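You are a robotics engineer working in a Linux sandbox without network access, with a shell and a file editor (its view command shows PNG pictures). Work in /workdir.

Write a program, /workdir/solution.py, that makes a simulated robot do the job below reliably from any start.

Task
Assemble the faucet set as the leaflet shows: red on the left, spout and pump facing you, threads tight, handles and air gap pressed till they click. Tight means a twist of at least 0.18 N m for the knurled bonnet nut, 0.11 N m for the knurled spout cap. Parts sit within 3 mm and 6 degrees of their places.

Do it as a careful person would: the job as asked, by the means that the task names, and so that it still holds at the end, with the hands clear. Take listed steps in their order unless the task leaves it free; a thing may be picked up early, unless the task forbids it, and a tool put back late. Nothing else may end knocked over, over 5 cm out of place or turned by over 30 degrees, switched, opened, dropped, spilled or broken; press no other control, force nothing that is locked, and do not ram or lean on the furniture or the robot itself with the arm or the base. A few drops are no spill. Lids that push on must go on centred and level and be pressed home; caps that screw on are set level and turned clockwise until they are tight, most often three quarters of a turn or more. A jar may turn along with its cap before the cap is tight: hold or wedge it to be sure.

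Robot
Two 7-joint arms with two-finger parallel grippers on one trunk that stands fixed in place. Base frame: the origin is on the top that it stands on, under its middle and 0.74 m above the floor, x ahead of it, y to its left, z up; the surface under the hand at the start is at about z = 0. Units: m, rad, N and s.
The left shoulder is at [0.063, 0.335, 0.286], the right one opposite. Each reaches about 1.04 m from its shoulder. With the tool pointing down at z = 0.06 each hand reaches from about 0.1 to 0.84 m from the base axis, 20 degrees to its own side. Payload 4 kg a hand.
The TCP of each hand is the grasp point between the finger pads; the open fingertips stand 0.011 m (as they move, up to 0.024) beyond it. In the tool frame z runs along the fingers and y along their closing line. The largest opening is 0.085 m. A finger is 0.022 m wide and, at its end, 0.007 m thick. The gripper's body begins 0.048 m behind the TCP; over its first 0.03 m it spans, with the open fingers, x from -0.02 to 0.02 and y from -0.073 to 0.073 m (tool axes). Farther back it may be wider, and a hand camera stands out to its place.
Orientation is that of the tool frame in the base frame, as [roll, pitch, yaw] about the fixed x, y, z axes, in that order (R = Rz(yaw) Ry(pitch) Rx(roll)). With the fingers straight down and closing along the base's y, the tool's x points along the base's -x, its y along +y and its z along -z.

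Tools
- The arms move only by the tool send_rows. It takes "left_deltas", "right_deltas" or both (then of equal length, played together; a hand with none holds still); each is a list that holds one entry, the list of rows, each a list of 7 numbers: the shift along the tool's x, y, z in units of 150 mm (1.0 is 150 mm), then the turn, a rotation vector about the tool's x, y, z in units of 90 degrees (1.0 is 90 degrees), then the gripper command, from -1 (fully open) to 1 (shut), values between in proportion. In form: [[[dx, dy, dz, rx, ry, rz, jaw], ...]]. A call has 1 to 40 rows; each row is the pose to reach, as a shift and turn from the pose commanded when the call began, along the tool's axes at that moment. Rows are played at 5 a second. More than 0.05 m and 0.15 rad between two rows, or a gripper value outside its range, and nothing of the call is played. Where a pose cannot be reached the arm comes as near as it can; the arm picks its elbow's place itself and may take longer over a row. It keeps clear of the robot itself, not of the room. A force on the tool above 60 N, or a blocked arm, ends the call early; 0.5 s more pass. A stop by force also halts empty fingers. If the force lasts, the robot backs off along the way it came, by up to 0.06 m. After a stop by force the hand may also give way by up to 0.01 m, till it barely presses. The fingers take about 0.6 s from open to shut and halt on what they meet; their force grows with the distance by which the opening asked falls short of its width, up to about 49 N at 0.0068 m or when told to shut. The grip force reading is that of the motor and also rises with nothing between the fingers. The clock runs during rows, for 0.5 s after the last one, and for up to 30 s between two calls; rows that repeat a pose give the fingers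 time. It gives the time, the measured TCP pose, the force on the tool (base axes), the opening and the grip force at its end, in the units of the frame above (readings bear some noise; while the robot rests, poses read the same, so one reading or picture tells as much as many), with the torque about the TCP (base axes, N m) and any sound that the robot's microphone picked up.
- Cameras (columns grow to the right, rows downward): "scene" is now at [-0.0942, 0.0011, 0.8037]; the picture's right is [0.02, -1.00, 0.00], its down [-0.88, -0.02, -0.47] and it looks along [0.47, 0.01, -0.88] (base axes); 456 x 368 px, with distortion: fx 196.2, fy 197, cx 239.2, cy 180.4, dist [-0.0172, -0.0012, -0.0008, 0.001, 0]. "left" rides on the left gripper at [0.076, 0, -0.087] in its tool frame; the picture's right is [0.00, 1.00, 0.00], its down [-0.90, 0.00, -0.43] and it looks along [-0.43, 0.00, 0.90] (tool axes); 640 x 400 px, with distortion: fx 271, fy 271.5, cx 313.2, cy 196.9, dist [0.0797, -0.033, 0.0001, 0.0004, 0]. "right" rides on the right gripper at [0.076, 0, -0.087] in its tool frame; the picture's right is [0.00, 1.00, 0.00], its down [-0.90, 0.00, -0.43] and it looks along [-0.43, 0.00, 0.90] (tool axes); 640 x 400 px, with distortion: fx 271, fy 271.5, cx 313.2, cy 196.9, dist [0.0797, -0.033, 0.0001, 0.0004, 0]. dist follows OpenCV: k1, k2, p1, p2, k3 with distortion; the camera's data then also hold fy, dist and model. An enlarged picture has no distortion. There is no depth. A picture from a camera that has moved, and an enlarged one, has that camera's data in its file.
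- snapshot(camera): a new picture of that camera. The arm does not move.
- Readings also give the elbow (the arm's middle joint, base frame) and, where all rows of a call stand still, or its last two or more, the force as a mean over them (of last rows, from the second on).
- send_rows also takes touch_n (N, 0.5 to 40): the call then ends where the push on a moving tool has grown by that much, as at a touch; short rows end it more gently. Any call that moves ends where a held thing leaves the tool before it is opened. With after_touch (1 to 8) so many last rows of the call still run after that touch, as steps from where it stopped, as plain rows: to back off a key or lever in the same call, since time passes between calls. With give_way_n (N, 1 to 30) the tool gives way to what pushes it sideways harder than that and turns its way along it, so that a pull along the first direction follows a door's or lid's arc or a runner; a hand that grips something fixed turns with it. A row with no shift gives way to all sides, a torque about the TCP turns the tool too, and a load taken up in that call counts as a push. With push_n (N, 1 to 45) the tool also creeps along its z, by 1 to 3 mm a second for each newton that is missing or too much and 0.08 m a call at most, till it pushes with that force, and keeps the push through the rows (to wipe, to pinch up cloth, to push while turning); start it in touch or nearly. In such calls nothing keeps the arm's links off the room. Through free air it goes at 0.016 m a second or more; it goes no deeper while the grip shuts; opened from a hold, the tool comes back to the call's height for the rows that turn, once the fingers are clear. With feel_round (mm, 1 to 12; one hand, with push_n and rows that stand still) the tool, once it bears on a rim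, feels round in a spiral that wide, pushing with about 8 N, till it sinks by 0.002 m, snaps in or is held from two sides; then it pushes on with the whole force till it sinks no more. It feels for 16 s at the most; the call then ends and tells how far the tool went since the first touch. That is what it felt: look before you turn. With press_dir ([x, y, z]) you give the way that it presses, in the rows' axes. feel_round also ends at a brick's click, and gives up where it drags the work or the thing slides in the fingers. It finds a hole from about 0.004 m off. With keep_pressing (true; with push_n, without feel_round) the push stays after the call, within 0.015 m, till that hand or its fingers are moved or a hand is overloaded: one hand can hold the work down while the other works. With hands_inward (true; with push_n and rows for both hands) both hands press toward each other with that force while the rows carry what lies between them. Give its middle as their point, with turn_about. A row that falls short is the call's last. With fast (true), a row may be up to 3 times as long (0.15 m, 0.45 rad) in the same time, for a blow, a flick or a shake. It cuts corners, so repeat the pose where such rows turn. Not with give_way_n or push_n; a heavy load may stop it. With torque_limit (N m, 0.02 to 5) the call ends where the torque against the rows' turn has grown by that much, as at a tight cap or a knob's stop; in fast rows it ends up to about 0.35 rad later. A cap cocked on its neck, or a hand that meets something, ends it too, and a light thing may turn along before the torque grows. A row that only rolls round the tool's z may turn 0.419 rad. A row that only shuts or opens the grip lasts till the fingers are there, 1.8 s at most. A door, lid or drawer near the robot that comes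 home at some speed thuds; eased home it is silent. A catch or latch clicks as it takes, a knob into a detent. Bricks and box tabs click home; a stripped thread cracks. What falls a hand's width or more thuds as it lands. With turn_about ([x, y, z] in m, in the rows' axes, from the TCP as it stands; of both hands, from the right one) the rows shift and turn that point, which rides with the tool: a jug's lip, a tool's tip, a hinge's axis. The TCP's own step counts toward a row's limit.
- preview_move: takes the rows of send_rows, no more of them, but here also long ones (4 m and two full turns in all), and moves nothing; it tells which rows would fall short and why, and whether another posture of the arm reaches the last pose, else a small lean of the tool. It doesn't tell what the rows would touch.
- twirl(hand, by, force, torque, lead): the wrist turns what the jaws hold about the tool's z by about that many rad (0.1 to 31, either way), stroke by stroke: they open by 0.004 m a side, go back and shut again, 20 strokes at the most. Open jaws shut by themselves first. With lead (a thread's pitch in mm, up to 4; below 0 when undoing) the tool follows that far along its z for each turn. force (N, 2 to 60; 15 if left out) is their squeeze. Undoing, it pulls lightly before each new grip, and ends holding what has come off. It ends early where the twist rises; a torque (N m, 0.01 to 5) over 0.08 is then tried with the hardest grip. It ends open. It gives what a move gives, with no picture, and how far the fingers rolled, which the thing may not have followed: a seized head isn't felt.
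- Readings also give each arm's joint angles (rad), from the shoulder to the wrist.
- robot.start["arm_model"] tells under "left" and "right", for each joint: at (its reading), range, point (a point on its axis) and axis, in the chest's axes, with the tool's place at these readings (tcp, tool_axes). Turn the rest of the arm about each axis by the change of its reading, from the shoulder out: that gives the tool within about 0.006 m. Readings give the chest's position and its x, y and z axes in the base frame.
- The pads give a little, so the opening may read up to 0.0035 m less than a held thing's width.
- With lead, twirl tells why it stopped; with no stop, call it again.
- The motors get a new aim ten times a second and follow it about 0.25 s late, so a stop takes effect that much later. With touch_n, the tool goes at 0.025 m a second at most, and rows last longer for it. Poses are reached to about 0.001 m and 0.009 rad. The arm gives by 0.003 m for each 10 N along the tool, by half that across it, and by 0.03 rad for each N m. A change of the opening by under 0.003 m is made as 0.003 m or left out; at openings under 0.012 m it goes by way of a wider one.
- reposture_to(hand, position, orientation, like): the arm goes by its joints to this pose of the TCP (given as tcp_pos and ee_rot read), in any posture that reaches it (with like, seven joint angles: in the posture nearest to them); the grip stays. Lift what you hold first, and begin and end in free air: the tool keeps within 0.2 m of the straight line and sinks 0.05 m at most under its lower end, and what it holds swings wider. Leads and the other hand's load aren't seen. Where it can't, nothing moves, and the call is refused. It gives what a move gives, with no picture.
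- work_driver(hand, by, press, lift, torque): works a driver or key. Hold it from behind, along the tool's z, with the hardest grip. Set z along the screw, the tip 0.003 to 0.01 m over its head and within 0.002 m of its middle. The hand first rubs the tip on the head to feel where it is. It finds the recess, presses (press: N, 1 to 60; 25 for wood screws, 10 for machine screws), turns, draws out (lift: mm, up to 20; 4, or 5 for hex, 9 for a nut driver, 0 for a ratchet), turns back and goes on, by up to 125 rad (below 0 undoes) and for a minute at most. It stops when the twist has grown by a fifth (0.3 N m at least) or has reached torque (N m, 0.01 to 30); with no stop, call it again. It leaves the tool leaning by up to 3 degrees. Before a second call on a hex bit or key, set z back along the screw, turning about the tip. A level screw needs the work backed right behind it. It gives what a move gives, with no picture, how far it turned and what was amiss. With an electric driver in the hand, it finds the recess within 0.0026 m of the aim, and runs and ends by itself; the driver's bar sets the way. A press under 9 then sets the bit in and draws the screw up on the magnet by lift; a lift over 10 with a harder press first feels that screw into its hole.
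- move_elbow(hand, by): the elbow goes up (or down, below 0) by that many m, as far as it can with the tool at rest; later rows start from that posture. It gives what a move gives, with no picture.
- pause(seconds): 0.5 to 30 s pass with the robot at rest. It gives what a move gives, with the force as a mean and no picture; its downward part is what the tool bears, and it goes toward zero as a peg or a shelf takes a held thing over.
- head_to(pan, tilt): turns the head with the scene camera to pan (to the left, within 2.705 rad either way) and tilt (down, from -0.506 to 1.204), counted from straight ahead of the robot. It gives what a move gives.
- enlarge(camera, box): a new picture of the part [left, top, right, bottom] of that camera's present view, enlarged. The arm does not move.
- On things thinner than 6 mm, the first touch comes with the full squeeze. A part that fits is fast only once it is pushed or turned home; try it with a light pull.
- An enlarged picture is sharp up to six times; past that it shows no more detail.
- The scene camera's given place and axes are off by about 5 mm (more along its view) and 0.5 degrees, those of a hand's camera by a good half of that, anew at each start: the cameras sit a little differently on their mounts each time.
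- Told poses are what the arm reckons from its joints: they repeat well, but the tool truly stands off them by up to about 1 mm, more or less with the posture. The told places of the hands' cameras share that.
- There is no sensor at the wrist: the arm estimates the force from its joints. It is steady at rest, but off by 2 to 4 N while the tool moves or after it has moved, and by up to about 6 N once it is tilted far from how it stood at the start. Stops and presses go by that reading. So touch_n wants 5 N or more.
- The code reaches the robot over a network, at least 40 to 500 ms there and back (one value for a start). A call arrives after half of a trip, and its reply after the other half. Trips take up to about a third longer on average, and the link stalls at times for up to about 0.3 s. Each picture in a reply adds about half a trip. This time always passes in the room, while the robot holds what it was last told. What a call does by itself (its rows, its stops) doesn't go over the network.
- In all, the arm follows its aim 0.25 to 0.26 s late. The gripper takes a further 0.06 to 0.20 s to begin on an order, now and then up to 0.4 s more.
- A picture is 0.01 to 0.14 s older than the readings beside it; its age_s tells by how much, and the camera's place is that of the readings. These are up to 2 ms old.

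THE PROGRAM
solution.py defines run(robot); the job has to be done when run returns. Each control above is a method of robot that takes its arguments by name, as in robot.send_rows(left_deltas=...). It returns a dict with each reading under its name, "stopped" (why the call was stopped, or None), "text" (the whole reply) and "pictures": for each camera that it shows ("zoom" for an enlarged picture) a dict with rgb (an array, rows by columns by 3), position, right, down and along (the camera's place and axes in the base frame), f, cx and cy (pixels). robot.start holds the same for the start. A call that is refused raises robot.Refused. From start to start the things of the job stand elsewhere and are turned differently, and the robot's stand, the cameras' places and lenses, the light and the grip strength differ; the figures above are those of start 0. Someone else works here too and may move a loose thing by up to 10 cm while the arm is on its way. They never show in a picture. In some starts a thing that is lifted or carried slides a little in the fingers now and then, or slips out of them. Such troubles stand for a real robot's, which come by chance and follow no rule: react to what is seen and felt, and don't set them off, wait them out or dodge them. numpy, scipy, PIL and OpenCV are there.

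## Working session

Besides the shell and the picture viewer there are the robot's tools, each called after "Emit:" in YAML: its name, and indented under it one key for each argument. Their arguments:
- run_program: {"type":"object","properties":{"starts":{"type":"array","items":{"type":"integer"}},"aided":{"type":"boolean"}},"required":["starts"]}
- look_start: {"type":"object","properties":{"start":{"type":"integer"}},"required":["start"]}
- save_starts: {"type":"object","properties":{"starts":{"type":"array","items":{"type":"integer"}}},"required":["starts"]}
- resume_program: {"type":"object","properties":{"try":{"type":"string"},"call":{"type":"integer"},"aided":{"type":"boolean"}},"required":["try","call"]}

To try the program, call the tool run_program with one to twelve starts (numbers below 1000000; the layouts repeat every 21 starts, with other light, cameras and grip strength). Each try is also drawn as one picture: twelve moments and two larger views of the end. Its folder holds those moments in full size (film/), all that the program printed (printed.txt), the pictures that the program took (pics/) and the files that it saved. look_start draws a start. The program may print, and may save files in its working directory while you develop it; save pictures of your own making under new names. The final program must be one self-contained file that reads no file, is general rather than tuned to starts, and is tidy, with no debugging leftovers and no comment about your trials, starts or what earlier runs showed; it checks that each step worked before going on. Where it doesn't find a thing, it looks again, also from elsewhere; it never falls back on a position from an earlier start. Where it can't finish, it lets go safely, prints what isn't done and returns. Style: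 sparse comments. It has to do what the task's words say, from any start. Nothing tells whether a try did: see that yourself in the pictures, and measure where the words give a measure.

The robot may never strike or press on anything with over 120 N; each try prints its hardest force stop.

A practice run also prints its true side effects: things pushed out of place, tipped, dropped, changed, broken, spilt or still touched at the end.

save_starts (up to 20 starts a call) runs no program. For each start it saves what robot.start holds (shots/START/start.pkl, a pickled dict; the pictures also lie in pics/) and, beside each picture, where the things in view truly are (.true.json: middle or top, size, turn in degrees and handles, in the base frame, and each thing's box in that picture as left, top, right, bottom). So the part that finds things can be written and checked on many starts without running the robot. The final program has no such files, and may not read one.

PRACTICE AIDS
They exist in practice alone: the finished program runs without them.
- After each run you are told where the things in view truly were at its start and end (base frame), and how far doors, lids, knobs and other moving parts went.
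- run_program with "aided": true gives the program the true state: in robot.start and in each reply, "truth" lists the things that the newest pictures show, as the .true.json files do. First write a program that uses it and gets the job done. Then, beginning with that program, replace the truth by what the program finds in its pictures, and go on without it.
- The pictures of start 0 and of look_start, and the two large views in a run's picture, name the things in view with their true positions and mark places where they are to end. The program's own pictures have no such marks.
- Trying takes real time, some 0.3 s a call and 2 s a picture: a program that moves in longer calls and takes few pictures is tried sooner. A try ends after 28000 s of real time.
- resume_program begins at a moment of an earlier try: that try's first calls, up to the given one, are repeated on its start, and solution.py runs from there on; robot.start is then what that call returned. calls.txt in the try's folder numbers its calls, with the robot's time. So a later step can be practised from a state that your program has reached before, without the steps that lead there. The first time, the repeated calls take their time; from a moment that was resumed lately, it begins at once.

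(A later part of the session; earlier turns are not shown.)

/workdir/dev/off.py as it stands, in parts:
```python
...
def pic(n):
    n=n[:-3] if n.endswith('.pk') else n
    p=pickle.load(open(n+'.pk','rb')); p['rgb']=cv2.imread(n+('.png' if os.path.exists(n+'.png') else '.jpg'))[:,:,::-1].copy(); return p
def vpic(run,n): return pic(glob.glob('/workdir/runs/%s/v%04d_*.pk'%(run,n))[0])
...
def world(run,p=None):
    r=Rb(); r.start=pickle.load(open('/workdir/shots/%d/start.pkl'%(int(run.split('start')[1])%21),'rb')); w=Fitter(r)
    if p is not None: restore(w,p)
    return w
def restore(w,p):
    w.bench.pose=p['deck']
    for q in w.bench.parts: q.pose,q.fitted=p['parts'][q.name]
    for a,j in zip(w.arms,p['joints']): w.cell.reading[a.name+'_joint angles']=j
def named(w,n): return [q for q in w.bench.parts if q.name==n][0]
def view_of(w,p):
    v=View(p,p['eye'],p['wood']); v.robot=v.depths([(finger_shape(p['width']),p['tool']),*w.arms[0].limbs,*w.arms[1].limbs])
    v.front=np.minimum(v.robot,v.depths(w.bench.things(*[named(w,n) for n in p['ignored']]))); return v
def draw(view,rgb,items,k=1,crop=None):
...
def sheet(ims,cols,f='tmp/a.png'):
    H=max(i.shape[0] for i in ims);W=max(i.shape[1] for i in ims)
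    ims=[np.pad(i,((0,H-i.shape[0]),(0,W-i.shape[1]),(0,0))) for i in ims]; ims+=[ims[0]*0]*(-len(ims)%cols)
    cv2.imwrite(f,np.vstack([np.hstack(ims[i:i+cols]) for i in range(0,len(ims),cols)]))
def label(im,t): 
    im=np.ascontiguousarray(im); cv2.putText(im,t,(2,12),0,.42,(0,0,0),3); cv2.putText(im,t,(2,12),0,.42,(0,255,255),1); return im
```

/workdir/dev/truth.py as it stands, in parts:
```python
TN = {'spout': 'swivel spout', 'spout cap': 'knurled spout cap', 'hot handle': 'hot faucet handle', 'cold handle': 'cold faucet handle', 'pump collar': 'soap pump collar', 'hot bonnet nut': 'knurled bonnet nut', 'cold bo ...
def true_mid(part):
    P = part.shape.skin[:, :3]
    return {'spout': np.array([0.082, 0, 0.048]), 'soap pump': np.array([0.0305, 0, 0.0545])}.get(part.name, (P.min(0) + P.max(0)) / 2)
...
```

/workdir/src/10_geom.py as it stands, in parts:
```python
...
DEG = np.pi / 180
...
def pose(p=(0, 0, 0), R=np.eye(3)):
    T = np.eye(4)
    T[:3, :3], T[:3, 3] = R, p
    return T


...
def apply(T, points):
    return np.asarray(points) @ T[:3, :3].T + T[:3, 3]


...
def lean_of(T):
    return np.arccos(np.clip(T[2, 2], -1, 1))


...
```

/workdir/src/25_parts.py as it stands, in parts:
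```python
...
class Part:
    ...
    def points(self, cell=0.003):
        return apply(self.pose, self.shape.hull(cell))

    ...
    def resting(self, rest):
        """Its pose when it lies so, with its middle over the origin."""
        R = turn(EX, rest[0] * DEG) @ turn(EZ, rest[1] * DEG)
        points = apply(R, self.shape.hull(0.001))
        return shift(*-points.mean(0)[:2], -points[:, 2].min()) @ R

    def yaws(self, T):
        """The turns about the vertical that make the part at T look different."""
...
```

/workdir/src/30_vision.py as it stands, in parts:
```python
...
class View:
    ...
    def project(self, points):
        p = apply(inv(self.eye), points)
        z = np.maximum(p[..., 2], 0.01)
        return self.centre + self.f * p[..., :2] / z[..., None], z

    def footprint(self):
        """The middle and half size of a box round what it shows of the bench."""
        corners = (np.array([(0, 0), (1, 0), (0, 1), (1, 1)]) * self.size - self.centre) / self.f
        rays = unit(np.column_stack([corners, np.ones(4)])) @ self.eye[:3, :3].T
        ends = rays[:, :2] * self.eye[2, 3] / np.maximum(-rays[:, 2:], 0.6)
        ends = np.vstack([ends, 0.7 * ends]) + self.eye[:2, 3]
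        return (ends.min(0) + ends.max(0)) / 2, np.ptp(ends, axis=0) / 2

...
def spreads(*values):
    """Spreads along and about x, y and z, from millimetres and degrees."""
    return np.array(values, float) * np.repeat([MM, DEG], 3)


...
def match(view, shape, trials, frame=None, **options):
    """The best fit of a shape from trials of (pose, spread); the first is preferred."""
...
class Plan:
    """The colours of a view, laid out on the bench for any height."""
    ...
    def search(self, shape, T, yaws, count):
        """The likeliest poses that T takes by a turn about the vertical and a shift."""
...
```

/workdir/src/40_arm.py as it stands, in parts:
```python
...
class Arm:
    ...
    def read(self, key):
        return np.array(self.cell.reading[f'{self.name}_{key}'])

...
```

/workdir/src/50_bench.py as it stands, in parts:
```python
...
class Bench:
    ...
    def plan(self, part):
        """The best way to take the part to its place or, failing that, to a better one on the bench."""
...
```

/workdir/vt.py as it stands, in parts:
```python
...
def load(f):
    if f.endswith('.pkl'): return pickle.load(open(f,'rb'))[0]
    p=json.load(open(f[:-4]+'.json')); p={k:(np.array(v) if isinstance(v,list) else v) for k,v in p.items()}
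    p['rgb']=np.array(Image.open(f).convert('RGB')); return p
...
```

```bash
cd /workdir && cat > tmp/v8.py <<'E'
exec(open('dev/off.py').read())
# all survey candidates, true and false
out=[]
for run in sys.argv[2:]:
    ps=[pic(f) for f in sorted(glob.glob(f'runs/{run}/v*_survey.pk'))]
    w=world(run); th=[t for p in ps for t in p['truth'] or []]
    for k,p in enumerate(ps):
        restore(w,p); v=view_of(w,p); plan=Plan(v,*v.footprint())
        for part in w.bench.parts:
            if part.name=='cold bonnet nut': continue
            l=[t for t in th if t['name']==TN.get(part.name,part.name)]
            for ri,T in enumerate([part.resting(r) for r in part.rests]+part.stands):
                for score,g in plan.search(part.shape,T,part.yaws(T),3):
                    m=match(v,part.shape,[(g,spreads(3,3,.5,.3,.3,4))],rounds=(1,0))
                    c=apply(m.pose,true_mid(part)); t=min(l,key=lambda t:np.linalg.norm(c-t['centre'])); o=min(th,key=lambda t:np.linalg.norm((c-t['centre'])[:2]))
                    out.append(dict(run=run,k=k,name=part.name,ri=ri,usual=ri<part.usual or ri>=len(part.rests),d=np.linalg.norm(c-t['centre']),dl=abs(lean_of(m.pose)/DEG-t['tilt']),score=score,edge=m.edge,col=m.colour,share=m.share,pose=m.pose,f=c-w.bench.pose[:3,3],on=o['name'] if np.linalg.norm((c-o['centre'])[:2])<.04 else ''))
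pickle.dump(out,open(sys.argv[1],'wb'))
E
export OMP_NUM_THREADS=1; python3 tmp/v8.py tmp/c1.pk 013_start{21,23,24,27,28,29} & python3 tmp/v8.py tmp/c2.pk 013_start{30,31,35,37,38,39}; wait
cat > tmp/v8r.py <<'E'
import pickle,numpy as np
C=pickle.load(open('tmp/c1.pk','rb'))+pickle.load(open('tmp/c2.pk','rb'))
for c in C: c['m']=c['edge']*(c['score']*c['col']*c['share'])**.3
f=lambda c:'%s e%.2f s%.2f c%.2f h%.2f'%(c['run'][9:],c['edge'],c['score'],c['col'],c['share'])
for n in dict.fromkeys(c['name'] for c in C):
    L=[c for c in C if c['name']==n]; best=[]
    for r in sorted({c['run'] for c in C}):
        t=[c for c in L if c['run']==r and c['d']<.012 and c['dl']<20]
        if t: best.append(max(t,key=lambda c:c['m']))
        else: print('  none',n,r)
    best.sort(key=lambda c:c['m']); F=sorted([c for c in L if c['d']>.04 and not c['on']],key=lambda c:-c['m'])
    print(n,'T:',' | '.join(f(c) for c in best[:2]),'  F:',' | '.join(f(c)+' r%d f%s'%(c['ri'],np.round(c['f'][:2]*1000).astype(int)) for c in F[:2]))
E
python3 tmp/v8r.py
```

```text
hot cartridge T: 38 e0.69 s0.62 c0.92 h1.00 | 21 e0.80 s0.60 c0.97 h1.00   F: 29 e0.98 s0.32 c0.85 h0.09 r1 f[153 226] | 39 e0.54 s0.30 c0.05 h1.00 r1 f[387  26]
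deck plate T: 30 e0.70 s0.59 c0.99 h0.62 | 23 e0.70 s0.70 c1.00 h0.67   F: 37 e0.92 s0.49 c1.00 h0.78 r1 f[241 -93] | 24 e0.94 s0.45 c0.98 h0.78 r1 f[257 -74]
hot bonnet nut T: 23 e0.86 s0.91 c0.88 h1.00 | 27 e0.84 s0.93 c0.96 h1.00   F: 38 e0.63 s0.53 c0.94 h0.99 r0 f[ 427 -603] | 37 e0.63 s0.69 c0.65 h1.00 r2 f[-45 286]
spout T: 21 e0.75 s0.72 c0.90 h1.00 | 23 e0.75 s0.91 c1.00 h1.00   F: 38 e0.68 s0.54 c1.00 h0.48 r2 f[ -59 -119] | 39 e0.57 s0.54 c0.97 h0.89 r2 f[138   4]
spout cap T: 30 e0.44 s1.00 c0.83 h1.00 | 21 e0.54 s0.89 c0.79 h1.00   F: 23 e0.68 s0.96 c1.00 h1.00 r2 f[119 442] | 28 e0.65 s0.91 c0.95 h1.00 r0 f[136 488]
hot handle T: 31 e0.68 s0.35 c0.92 h0.61 | 27 e0.66 s0.76 c0.81 h1.00   F: 29 e0.54 s0.61 c0.91 h1.00 r1 f[179 110] | 27 e0.53 s0.56 c0.94 h1.00 r1 f[155  19]
cold handle T: 30 e0.63 s0.61 c0.73 h1.00 | 23 e0.58 s0.77 c0.92 h1.00   F: 29 e0.54 s0.61 c0.91 h1.00 r1 f[179 110] | 27 e0.53 s0.56 c0.94 h1.00 r1 f[155  19]
air gap cap T: 38 e0.55 s0.88 c0.98 h1.00 | 37 e0.59 s0.91 c1.00 h1.00   F: 37 e0.47 s0.47 c0.35 h1.00 r0 f[426 -78] | 28 e0.53 s0.38 c0.40 h0.73 r1 f[ 445 -110]
pump collar T: 39 e0.85 s0.51 c1.00 h0.57 | 37 e0.78 s0.80 c0.98 h1.00   F: 28 e0.64 s0.90 c0.87 h1.00 r2 f[324 558] | 24 e0.61 s0.88 c0.86 h1.00 r2 f[326 557]
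air gap cover T: 30 e0.49 s0.94 c0.93 h1.00 | 38 e0.51 s1.00 c1.00 h1.00   F: 31 e0.64 s0.70 c0.98 h0.96 r2 f[ 213 -562] | 35 e0.56 s0.76 c0.96 h1.00 r2 f[ 213 -560]
soap pump T: 38 e0.71 s0.96 c0.96 h1.00 | 23 e0.74 s0.89 c0.99 h0.94   F: 39 e0.76 s0.81 c0.87 h1.00 r0 f[190 466] | 39 e0.76 s0.81 c0.87 h1.00 r0 f[190 466]
  none cold cartridge 013_start21
cold cartridge T: 35 e0.78 s0.41 c0.48 h1.00 | 23 e0.73 s0.45 c0.79 h1.00   F: 21 e0.52 s0.46 c0.35 h0.48 r1 f[ 280 -298]
```

```bash
cd /workdir
cat > tmp/l1.py <<'E'
import re,glob,sys,collections,numpy as np
S=collections.defaultdict(list)
for f in sorted(glob.glob('runs/%s_*/log.txt'%sys.argv[1])):
    job=None; s=f.split('start')[1][:-8]
    for l in open(f):
        if l.startswith('====='): job=l[6:].split(' real')[0].replace('hot ','').replace('cold ','')
        m=re.search(r'(confirm|load|inspect) .*like ([\d. /]+)',l)
        if m:
            ms=[list(map(float,x.split())) for x in m[2].split('/')]; e=re.search(r'err\[(.*?)\]',l)
            bad=e and np.linalg.norm(np.array(e[1].split(),float))>9
            S[m[1],job,bool(bad)].append((*ms[0],s,l.split()[0]))
for k,v in sorted(S.items(),key=lambda kv:(kv[0][0],kv[0][2])):
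    e=np.array([x[0] for x in v]); v.sort(reverse=k[2])
    print(*k,len(v),'edge',np.percentile(e,[0,5,25,50]).round(2),'col min %.2f'%min(x[1] for x in v),'worst',[(x[0],x[3],x[4]) for x in v[:2]])
E
python3 tmp/l1.py 013
```

```text
confirm cartridge False 55 edge [0.9  0.91 0.96 0.98] col min 0.58 worst [(0.9, '39', '123'), (0.9, '39', '130')]
confirm deck plate False 68 edge [0.65 0.67 0.7  0.75] col min 0.93 worst [(0.65, '27', '213'), (0.67, '27', '203')]
confirm bonnet nut False 72 edge [0.83 0.85 0.87 0.9 ] col min 0.46 worst [(0.83, '35', '284'), (0.83, '35', '230')]
confirm spout False 19 edge [0.77 0.8  0.88 0.91] col min 1.00 worst [(0.77, '30', '217'), (0.8, '30', '221')]
confirm spout cap False 43 edge [0.69 0.74 0.82 0.89] col min 0.93 worst [(0.69, '29', '285'), (0.69, '30', '257')]
confirm handle False 24 edge [0.85 0.86 0.89 0.91] col min 0.98 worst [(0.85, '39', '392'), (0.86, '38', '327')]
confirm air gap cap False 31 edge [0.85 0.86 0.94 0.96] col min 0.80 worst [(0.85, '24', '401'), (0.85, '24', '485')]
confirm pump collar False 12 edge [0.95 0.97 0.98 0.99] col min 1.00 worst [(0.95, '38', '462'), (0.98, '28', '458')]
confirm air gap cover False 13 edge [0.62 0.63 0.69 0.72] col min 0.96 worst [(0.62, '31', '508'), (0.64, '31', '504')]
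confirm soap pump False 50 edge [0.76 0.79 0.83 0.86] col min 0.91 worst [(0.76, '28', '623'), (0.78, '28', '619')]
confirm spout True 1 edge [0.81 0.81 0.81 0.81] col min 1.00 worst [(0.81, '23', '298')]
confirm spout cap True 41 edge [0.16 0.52 0.55 0.56] col min 0.50 worst [(1.0, '23', '338'), (0.89, '29', '366')]
confirm bonnet nut True 4 edge [0.   0.01 0.03 0.04] col min 0.00 worst [(0.51, '29', '203'), (0.05, '35', '198')]
confirm air gap cover True 1 edge [0.68 0.68 0.68 0.68] col min 1.00 worst [(0.68, '31', '539')]
confirm cartridge True 2 edge [0.37 0.38 0.4  0.42] col min 0.11 worst [(0.48, '39', '166'), (0.37, '39', '146')]
inspect cartridge False 23 edge [0.97 0.97 0.98 0.99] col min 0.64 worst [(0.97, '23', '128'), (0.97, '23', '100')]
inspect deck plate False 10 edge [0.82 0.82 0.84 0.87] col min 0.93 worst [(0.82, '30', '134'), (0.82, '38', '159')]
inspect bonnet nut False 18 edge [0.91 0.92 0.92 0.94] col min 0.62 worst [(0.91, '39', '307'), (0.92, '23', '228')]
inspect spout False 11 edge [0.86 0.88 0.9  0.93] col min 0.95 worst [(0.86, '30', '241'), (0.89, '23', '331')]
inspect spout cap False 7 edge [0.83 0.83 0.84 0.86] col min 1.00 worst [(0.83, '24', '282'), (0.84, '31', '322')]
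inspect handle False 12 edge [0.95 0.95 0.96 0.96] col min 0.98 worst [(0.95, '24', '359'), (0.95, '31', '362')]
inspect air gap cap False 5 edge [0.96 0.96 0.97 0.97] col min 0.98 worst [(0.96, '37', '410'), (0.97, '39', '489')]
inspect pump collar False 5 edge [0.98 0.98 0.98 0.99] col min 1.00 worst [(0.98, '28', '564'), (0.98, '38', '510')]
inspect air gap cover False 6 edge [0.66 0.67 0.7  0.72] col min 0.99 worst [(0.66, '31', '563'), (0.7, '28', '592')]
inspect soap pump False 5 edge [0.75 0.78 0.89 0.94] col min 0.29 worst [(0.75, '38', '578'), (0.89, '38', '595')]
load cartridge False 116 edge [0.8  0.83 0.96 0.98] col min 0.27 worst [(0.8, '23', '114'), (0.8, '23', '75')]
load deck plate False 64 edge [0.76 0.8  0.84 0.86] col min 0.92 worst [(0.76, '35', '156'), (0.8, '35', '152')]
load bonnet nut False 77 edge [0.87 0.9  0.93 0.95] col min 0.37 worst [(0.87, '38', '175'), (0.88, '29', '227')]
load spout False 46 edge [0.82 0.84 0.91 0.92] col min 0.70 worst [(0.82, '30', '230'), (0.83, '30', '238')]
load spout cap False 42 edge [0.81 0.81 0.87 0.89] col min 0.97 worst [(0.81, '29', '302'), (0.81, '29', '306')]
load handle False 48 edge [0.85 0.92 0.93 0.94] col min 0.92 worst [(0.85, '24', '345'), (0.91, '31', '391')]
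load air gap cap False 61 edge [0.85 0.86 0.88 0.89] col min 0.77 worst [(0.85, '24', '494'), (0.86, '24', '423')]
load pump collar False 62 edge [0.75 0.93 0.98 0.98] col min 0.90 worst [(0.75, '28', '561'), (0.86, '28', '503')]
load air gap cover False 24 edge [0.75 0.76 0.77 0.8 ] col min 0.96 worst [(0.75, '31', '556'), (0.76, '39', '563')]
load soap pump False 13 edge [0.7  0.76 0.84 0.91] col min 0.61 worst [(0.7, '38', '575'), (0.8, '28', '611')]
load spout True 2 edge [0.7  0.7  0.72 0.73] col min 0.97 worst [(0.76, '23', '308'), (0.7, '23', '313')]
load soap pump True 17 edge [0.16 0.18 0.22 0.64] col min 0.09 worst [(0.87, '28', '687'), (0.86, '28', '691')]
load spout cap True 20 edge [0.89 0.89 0.89 0.9 ] col min 0.99 worst [(0.93, '29', '441'), (0.93, '29', '434')]
```

```bash
cd /workdir && cat > tmp/lg.sh <<'E'
#!/bin/bash
# lg.sh run from to : compact log lines between call numbers
awk -v a=$2 -v b=$3 '{n=($1==">"||$1=="!!!!!")?$2:$1; if(n~/^[0-9]+$/)c=n+0; if(c>=a&&c<=b)print}' runs/$1/log.txt | sed -E 's/ t[0-9]+ / /; s/send_rows play //; s/; the commanded pose.*//; s/ +/ /g; s/\[ /[/g' | grep -vE "${4:-XXXX}" | cut -c1-${5:-150}
E
chmod +x tmp/lg.sh; tmp/lg.sh 013_start29 283 345 'reach_in'; echo; tmp/lg.sh 013_start24 389 450 'reach_in|sight_place'
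```

```text
 > 284 reposture_to jump travel 
285 confirm True like 0.69 0.94 1.00 / 0.46 0.28 1.00 / 0.43 0.49 1.00 err[0.3 3.5 -0.1] lean 0/0
289 confirm True like 0.75 0.94 1.00 / 0.38 0.23 1.00 / 0.31 0.44 1.00 err[-0.2 3. 1.8] lean 4/0
289 approach right w36 open 50 tilt 11 cost 1.2 2.5 seats True at [457.5 37.2 29.5] slide [0. 0. 0.]
295 load w36.8 moved [-0.3 2.4 -0.2] [-0.7 -17.3 0.1] b0.0 like 0.87 0.97 0.96 / 0.93 0.97 0.96 err[0.6 2.7 1.8] lean 21/0
298 load w36.8 moved [-0.5 -0. 0.1] [-0. 0. 0.] b0.0 like 0.94 1.00 0.97 err[1.6 2.3 1.4] lean 0/21
299 sight_place shift [1.8 2.6 0.1] 0.80
302 load w36.8 moved [0.7 0. -0.1] [-0. 0.6 -0. ] b0.0 like 0.81 1.00 0.97 err[1.6 1.8 1.3] lean 1/21
303 sight_place shift [1.4 2.3 0.1] 0.85
 > 304 line stopped in row 5 (right hand): touch
 feel went [1.3 -0.7 -2.1] tip 184.7 foot 183.1 F [5. -0.9 -1. ]
 push went [0.1 0.1 -0.1] tip 184.6 foot 183.1 F [5.2 -3.8 10.8]
306 load w36.8 moved [0.1 0.1 -0.4] [-0. 0.1 0. ] b0.0 like 0.81 1.00 0.97 err[1.2 2.3 1.4] lean 0/20
308 load w36.8 moved [0.3 -0.1 -0.3] [0. 0.1 -0. ] b0.0 like 0.81 1.00 0.97 err[0.8 2.3 2.1] lean 0/20
308 sink False tilt 32 off [-0.7 0. 18. ] F [1. -0.3 -0.6] TRUE [0. 0. 197.] yaw -170.0 tilt 20 z [0.177, 0.217]
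311 load w36.8 moved [4.2 -2.1 -3.2] [0.6 2.2 -0.3] b0.0 like 0.86 1.00 1.00 / 0.86 1.00 1.00 err[-0.3 0.8 7.2] lean 2/19
314 load w36.8 moved [0.6 -0.1 0.1] [0. 0.2 -0. ] b0.0 like 0.85 1.00 1.00 err[0.3 1.6 7. ] lean 1/17
315 sight_place shift [-1. 1.6 0. ] 0.68
 > 317 line stopped in row 4 (right hand): touch
318 load w36.8 moved [-0.7 0.2 0.1] [-0. -0.5 0.1] b0.0 like 0.93 1.00 1.00 err[-0.1 1.3 6.7] lean 1/11
319 sight_place shift [-1.1 1.6 0. ] 0.65
322 load w36.8 moved [-0.8 -0.2 0.3] [0.1 -0.9 -0.1] b0.0 like 0.94 1.00 1.00 err[-0.2 0.7 6.2] lean 1/11
323 sight_place shift [-1.4 1.6 0. ] 0.61
 > 324 line stopped in row 4 (right hand): touch
 feel went [0. -1.2 -1. ] tip 183.5 foot 186.4 F [2.4 -1.1 -2.4]
 push went [0.9 -0.6 -7.6] tip 175.9 foot 178.9 F [0.7 -5.7 9.8]
 > 326 line stopped in row 3 (right hand): touch
 feel went [0. 0.2 0.1] tip 176.0 foot 178.9 F [0.8 -3.4 -1.2]
 push went [0. -0.2 -0.2] tip 175.8 foot 178.8 F [-0.7 -4.7 9.7]
 > 328 push the right tool went since the first touch: [0.0, 0.0002, 0.0001] | stopped in row 10 (right hand): it sank and bears again, or is held fro
 push went [0. 0.2 0.1] tip 175.9 foot 178.8 F [0.7 -3.4 -0.9]
329 load w36.8 moved [-0.4 -0. 0.6] [0. -0.5 -0. ] b0.0 like 1.00 1.00 1.00 err[-0.2 0.2 4.1] lean 1/0
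331 load w36.8 moved [-0.3 0.2 0.4] [-0. -0.7 0. ] b0.0 like 0.99 1.00 1.00 err[0.4 -0.1 3.9] lean 1/0
331 sink False tilt 30 off [0.9 -2. 26.9] F [2.9 -1.3 0.8] TRUE [-1. 0. 204.] yaw 116.0 tilt 0 z [0.192, 0.216]
 > 334 reposture_to jump travel 
335 load w36.8 moved [-4.1 -1.3 -0.8] [0.3 -3.6 -0.3] b0.0 like 1.00 1.00 0.99 / 1.00 1.00 0.99 err[-3.6 1.8 2.4] lean 4/1
338 load w36.8 moved [0.3 0.2 0.2] [-0. 0.1 0. ] b0.0 like 1.00 1.00 1.00 err[-3.6 1.3 2. ] lean 0/5
339 sight_place shift [-3.5 1.7 0. ] 0.87
342 load w36.8 moved [-0.2 -0.1 -0.2] [0. -0. -0.] b0.0 like 0.99 1.00 0.99 err[-3.7 1.4 2.5] lean 0/5
343 sight_place shift [-3.2 2. 0.1] 0.89
 > 344 line stopped in row 7 (right hand): touch
 feel went [0. -0.6 -8.4] tip 175.1 foot 176.2 F [3.4 -1.6 1.9]
 push went [0. 0. 0.] tip 175.1 foot 176.2 F [2. -4.1 10.5]

 > 389 line heard: thud | stopped in row 35 (left hand): the held thing left the tool
!!!!! 389 air gap cap it slipped out of the fingers
394 seek air gap cap [487.8 174.3 -0. ] err[1.8 -0.7 -0.1] lean 0/180
===== air gap cap real 963
397 confirm True like 0.87 0.80 1.00 err[1. -1. -0.] lean 0/180
401 confirm True like 0.85 0.88 1.00 err[0.5 -1. 0.1] lean 0/180
401 approach left w35 open 49 tilt 0 cost 2.5 0.0 seats True at [486.6 174. 26.7] slide [0. 0. 0.]
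407 load w34.1 moved [-0. 0.6 -0. ] [-0.2 -0.8 -0. ] b0.5 like 0.87 0.87 0.97 err[0.6 -0.7 0.4] lean 1/180
410 load w34.1 moved [-1.4 1.5 0.4] [-0.2 -0.4 -0. ] b0.5 like 0.88 0.83 0.95 err[2. -0.9 -0.2] lean 1/179
414 load w34.1 moved [-0.1 0.3 -0.2] [-0. 0. -0.] b0.5 like 0.87 0.83 0.94 err[2.2 -1. -0.1] lean 0/179
 > 416 line stopped in row 5 (left hand): touch
 feel went [-1.8 -0.3 -4.7] tip 123.5 foot 120.3 F [-0.9 -0.9 0. ]
 push went [0.6 -0.9 -0.1] tip 123.4 foot 120.2 F [-1.8 0.4 10.7]
418 load w34.1 moved [0.5 -0.1 0.3] [0.1 -0.1 0. ] b0.5 like 0.87 0.83 0.94 err[2.1 -0.8 -0.1] lean 1/179
420 load w34.1 moved [-0.4 0. -0.3] [0.1 -0. 0. ] b0.5 like 0.86 0.83 0.94 err[2.1 -0.9 0.1] lean 0/179
420 sink False tilt 1 off [-0.5 -0. 22.2] F [-0.8 -0.2 -1.6] TRUE [0. -177. 137.] yaw 104.0 tilt 179 z [0.128, 0.147]
423 load w34.1 moved [0.2 -0.2 0.1] [0.1 0. 0. ] b0.5 like 0.86 0.82 0.95 err[2.2 -0.9 -0.4] lean 1/178
427 load w34.1 moved [-0.2 -0.1 -0.1] [0.1 0.2 0. ] b0.5 like 0.89 0.83 0.95 err[2.5 -0.7 0.4] lean 1/178
431 load w34.1 moved [0.1 -0. 0.1] [-0. 0.1 0. ] b0.5 like 0.89 0.83 0.95 err[2.3 -0.4 0.3] lean 0/179
435 load w34.1 moved [0.1 0.2 0.1] [-0.1 -0.3 -0. ] b0.5 like 0.90 0.83 0.95 err[2. -0.9 0.1] lean 0/179
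 > 439 line stopped in row 3 (left hand): touch
 feel went [0.2 -0.5 0. ] tip 123.4 foot 120.1 F [-1.6 0.5 0.7]
 push went [0. -0.3 -0.2] tip 123.2 foot 119.9 F [-1.7 0.9 11.2]
 > 441 push the left tool went since the first touch: [-0.0038, -0.0004, 0.0]
 push went [-3.7 -0.3 0. ] tip 123.2 foot 119.9 F [0.3 -2.7 6.5]
442 load w34.1 moved [0.1 -0. -0.1] [0.1 -0.4 0. ] b0.5 like 0.88 0.83 0.95 err[2.7 -0.5 -0.1] lean 1/180
444 load w34.1 moved [-0.2 0.1 -0.1] [-0. 0. -0.] b0.5 like 0.86 0.83 0.94 err[1.9 -0.8 0.3] lean 0/179
444 sink False tilt 1 off [-4.5 2.2 18.2] F [-1. 0.4 -3.3] TRUE [-4. -175. 133.] yaw 104.0 tilt 179 z [0.124, 0.143]
447 load w34.1 moved [0.2 0.1 0.1] [0. -0.1 -0. ] b0.5 like 0.88 0.82 0.94 err[2. -1.1 0.3] lean 1/178
```

```bash
cd /workdir
cat > tmp/s2.py <<'E'
exec(open('dev/off.py').read())
# crops round the job's part, raw and with the believed pose: s2.py run n n run n ...
ims=[]; S=250
for a in sys.argv[1:]:
    if 'start' in a: run=a; continue
    if a[0]=='s': S=int(a[1:]); continue
    p=vpic(run,int(a.rstrip('dw'))); w=world(run,p); v=view_of(w,p); part=named(w,p['job'])
    if a[-1]=='w' or part.pose is None: im=cv2.resize(p['rgb'][:,:,::-1],(S,S*5//8),interpolation=cv2.INTER_AREA)
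    else:
        uv=v.project(part.points())[0]; c=(uv.min(0)+uv.max(0))/2; h=max(np.ptp(uv,axis=0))*.65+4
        im=draw(v,p['rgb'],[(part.shape,part.pose)] if a[-1]=='d' else [])
        im=cv2.resize(cv2.getRectSubPix(im,(int(2*h),int(2*h)),tuple(map(float,c))),(S,S),interpolation=cv2.INTER_AREA)
    ims.append(label(im,run.split('start')[1]+' '+a))
sheet(ims,min(1500//S,len(ims)))
E
python3 tmp/s2.py 013_start29 289 295 298d 013_start24 401 407 013_start30 257 013_start31 508d 556d 013_start38 575d 013_start27 109d 013_start39 146 166
```

```text
(no output)
```

View /workdir/tmp/a.png

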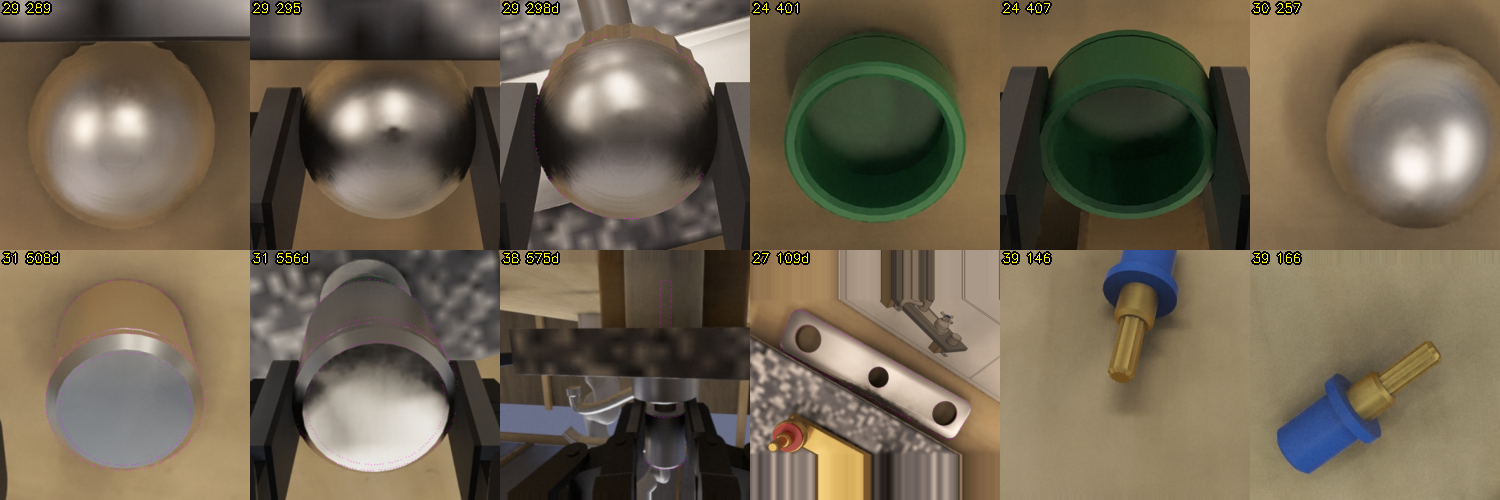

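```bash
cd /workdir
python3 - <<'E'
import re,glob,numpy as np
for f in sorted(glob.glob('/workdir/runs/013_*/log.txt')):
    job=None; s=f.split('start')[1][:-8]
    if s=='29': continue
    for l in open(f):
        if l.startswith('====='): job=l[6:].split(' real')[0]
        m=re.search(r'^(\d+) load w([\d.]+) moved \[(.*?)\] \[(.*?)\].*like ([\d.]+).*(err.*)',l)
        if m:
            d=np.array(m[3].split(),float); r=np.array(m[4].split(),float)
            if (np.hypot(d[0],d[2])>3.2 or np.abs(r).max()>4) and float(m[5])>.5: print(s,job,m[1],d,r,m[5],re.sub(' +',' ',m[6]))
E
for s in 35 38 23 28; do n=$(grep -m1 'cannot be put' runs/013_start$s/log.txt | cut -d' ' -f2); echo "-- $s"; tmp/lg.sh 013_start$s $((n-7)) $n 'reach_in|confirm|!!!' 120; done
```

```text
23 cold cartridge 117 [-2.  -1.6  2.6] [-0.9  1.9 -0.2] 0.94 err[ 1.1 -2.5 -3.1] lean 2/1
23 deck plate 160 [ 0.6 -0.7 -5.6] [-0.  -4.2  0.4] 0.86 err[ 0.4 0.1 -0.7] lean 4/5
23 deck plate 165 [-1.8 -1.5  6.2] [-0.2  5.4  0.3] 0.88 err[-0.9 0.2 -1.5] lean 5/5
23 spout 308 [ 2.6 -1.   2. ] [ -0.4 -12.5   1.1] 0.76 err[ 0.5 -0.3 -13. ] lean 19/6
23 spout 317 [ 1.8 -1.6 -5.4] [-0.6 11.3 -1.4] 0.92 err[-3. -2.3 0.4] lean 11/12
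24 hot cartridge 69 [ 4.8 -2.6 -2.4] [ 2.3 -1.4 -0. ] 0.81 err[0.9 2.8 1.8] lean 3/0
24 hot cartridge 72 [-5.1 -0.3  1.8] [-1.8  1.4 -0.3] 0.95 err[ 1.4 4.8 -0.5] lean 2/3
24 air gap cap 472 [-1.6 -1.8 -0.7] [ 1.3  7.  -0.1] 0.91 err[-0.4 1.4 -0.1] lean 6/179
28 pump collar 503 [ 1.5  0.4 -2.7] [-0.8 29.8  0.4] 0.86 err[-0.4 -0.8 -0.1] lean 32/32
28 soap pump 668 [ 3.  -0.2 -2.8] [0.1 4.4 0.1] 0.82 err[ 1. 11.7 -3.5] lean 5/1
28 soap pump 679 [-3.5  0.3  3.6] [-0.2 -3.6  0.2] 0.97 err[-0.4 5.3 -2. ] lean 4/4
28 soap pump 698 [ 2.9 -0.  -2.4] [-0.1 -1.8  0.2] 0.81 err[ 0.8 15.5 -6.6] lean 1/7
28 soap pump 702 [-3.7 -0.6 -0.6] [ -0.6 -14.7   0.7] 0.84 err[ 0.2 8.9 -1.2] lean 14/5
30 deck plate 122 [-0.  -1.   3.3] [ 0.4  2.3 -0.1] 0.85 err[-1.2 0.8 -0.8] lean 2/3
31 spout 243 [-4.5 -0.7  1.3] [-4.2 34.8  0.4] 0.96 err[-0.9 1.1 -1.9] lean 35/35
31 spout 267 [-0.4  0.  -0.3] [-0.5  4.3  0.2] 0.98 err[-1.2 1.2 -1.5] lean 4/4
31 air gap cover 549 [ 2.2 -1.   3.8] [2.9 7.5 0.7] 0.80 err[0.8 0.5 1.5] lean 2/1
31 air gap cover 552 [-1.1 -0.4  3.1] [ 0.5  0.1 -0. ] 0.77 err[-0.8 0.3 -1.5] lean 1/2
35 deck plate 131 [ 1.3 -1.  -8.3] [-0.1 -7.6  0.9] 0.85 err[-1.2 -2.4 -0.4] lean 8/8
35 deck plate 156 [-1.2  1.9  8.9] [-0.1  6.6  0.8] 0.76 err[-1.3 2.5 -3.7] lean 7/4
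35 deck plate 159 [-0.9  1.1 -3.6] [-0.2 -2.1 -0.6] 0.88 err[-2.6 3.2 0.1] lean 2/2
37 air gap cover 503 [ 1.8 -2.5  7.2] [1.6 0.3 0.2] 0.85 err[2.5 1. 0. ] lean 2/1
38 spout cap 287 [ 4.5 -0.2 -3.5] [ 0.5  1.2 -0.3] 0.89 err[-0.1 0.2 0.7] lean 1/1
39 cold cartridge 193 [ 3.4 -0.2  2.3] [-0.   6.7 -0.2] 0.97 err[0.5 0.2 0.8] lean 7/6
39 soap pump 601 [10.3 -0.1  1.7] [ 0.5 41.7 -0.6] 0.57 err[ 24.5 -20.4 -15.5] lean 48/90
39 soap pump 605 [  4.9   0.1 -10.7] [ 0.3 34.5 -0. ] 0.64 err[ 21.3 26. -29.6] lean 55/132
-- 35
126 sight_place shift [0.2 0.6 -0. ] 0.78
 > 127 line stopped in row 18 (right hand): touch
 feel went [0.4 -1.1 -35.2] tip 150.4 foot 149.2 F [1.1 -0.6 -0.8]
 push went [0.2 -0.9 -2.5] tip 147.9 foot 147.2 F [1.3 -4.8 8.7]
 > 129 line stopped in row 5 (right hand): touch
 feel went [-0.8 0.5 -4.9] tip 143.0 foot 141.9 F [-0.6 -2. -0.6]
 push went [0.6 -0.7 -0.9] tip 142.1 foot 141.3 F [-0.4 -6. 9.2]
131 load w55.9 moved [1.3 -1. -8.3] [-0.1 -7.6 0.9] b-1.8 like 0.85 0.95 0.65 / 0.81 0.95 0.65 err[-1.2 -2.4 -0.4] lean 
133 load w55.9 moved [-0.1 -0.1 0.4] [0.2 0.3 0.1] b-1.8 like 0.85 0.95 0.65 err[-0.4 -2.1 -0.7] lean 7/7
133 sink False tilt 0 off [-0.7 -1. 112.4] F [0.8 0.6 -2. ] TRUE [0. 3. 207.] yaw -91.0 tilt 7 z [0.181, 0.233]
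-- 38
116 approach left w56 open 70 tilt 1 cost 1.4 0.0 seats True at [121.7 -186.1 21.4] slide [-30. 0. 0.]
123 load w55.9 moved [0.9 -0.3 0.1] [0.4 -0.5 -0.2] b1.1 like 0.85 0.99 0.58 err[-0.1 0.2 -2.6] lean 1/0
-- 23
 > 156 line stopped in row 9 (left hand): touch
 feel went [0.2 -0.2 -16.6] tip 111.0 foot 107.7 F [-3.4 -1.1 -0.3]
 push went [-0.4 0.9 -14.6] tip 96.3 foot 94.0 F [-5. 0.7 5.4]
 > 158 line stopped in row 3 (left hand): touch
 feel went [0.3 0.2 -4. ] tip 92.3 foot 89.2 F [-3. 0.1 0.4]
 push went [0. 0. -0.3] tip 92.0 foot 88.8 F [-6.6 3.4 8.9]
160 load w56.0 moved [0.6 -0.7 -5.6] [-0. -4.2 0.4] b0.0 like 0.86 0.97 0.56 / 0.86 0.97 0.56 err[0.4 0.1 -0.7] lean 4/5
162 load w56.0 moved [0.4 0.4 -0. ] [-0. -1.3 -0.4] b0.0 like 0.81 1.00 0.65 err[-0.4 0.1 -1. ] lean 5/4
162 sink False tilt 2 off [1.5 0.7 110.1] F [0.5 -1.4 -4.1] TRUE [4. -1. 205.] yaw 89.0 tilt 4 z [0.184, 0.225]
-- 28
 > 500 line stopped in row 3 (right hand): touch
 feel went [0.3 0.1 -0.1] tip 107.0 foot 83.8 F [-0.6 -1.2 -0.4]
 push went [0.7 0.2 -0.2] tip 106.8 foot 83.6 F [-1.1 -2. 9.6]
 > 502 push the right tool went since the first touch: [-0.0009, -0.0101, -0.0104] | stopped in row 10 (right hand): it 
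 push went [-1. -10. -10.3] tip 96.4 foot 73.2 F [0.6 0.1 -0.8]
503 load w39.6 moved [1.5 0.4 -2.7] [-0.8 29.8 0.4] b0.0 like 0.86 1.00 0.99 / 0.98 1.00 0.98 err[-0.4 -0.8 -0.1] lean 3
505 load w39.6 moved [-0.2 0. -0.2] [0. -0.1 -0. ] b0.0 like 0.99 1.00 0.99 err[-0.6 -0.9 -0.4] lean 32/32
505 sink False tilt 13 off [1.2 4.3 33.2] F [0.7 -0.1 -3.2] TRUE [-1. 173. 115.] yaw 108.0 tilt 32 z [0.086, 0.143]
```

```bash
cd /workdir; ls; wc src/*; cat build.sh
```

```text
__pycache__
base.py
build.sh
dev
mont.py
pics
runs
shots
solution.py
src
start0
tmp
vt.py
  102   283  2144 src/10_geom.py
  223  1434 10539 src/20_shapes.py
  144   952  7193 src/25_parts.py
  321  2016 15990 src/30_vision.py
  181   983  8282 src/40_arm.py
  273  1802 14735 src/50_bench.py
  246  1660 13933 src/60_worker.py
  339  1628 15407 src/70_fitter.py
 1829 10758 88223 total
#!/bin/bash
cd /workdir; cat src/*.py "$@" > solution.py; python3 -m py_compile solution.py
```

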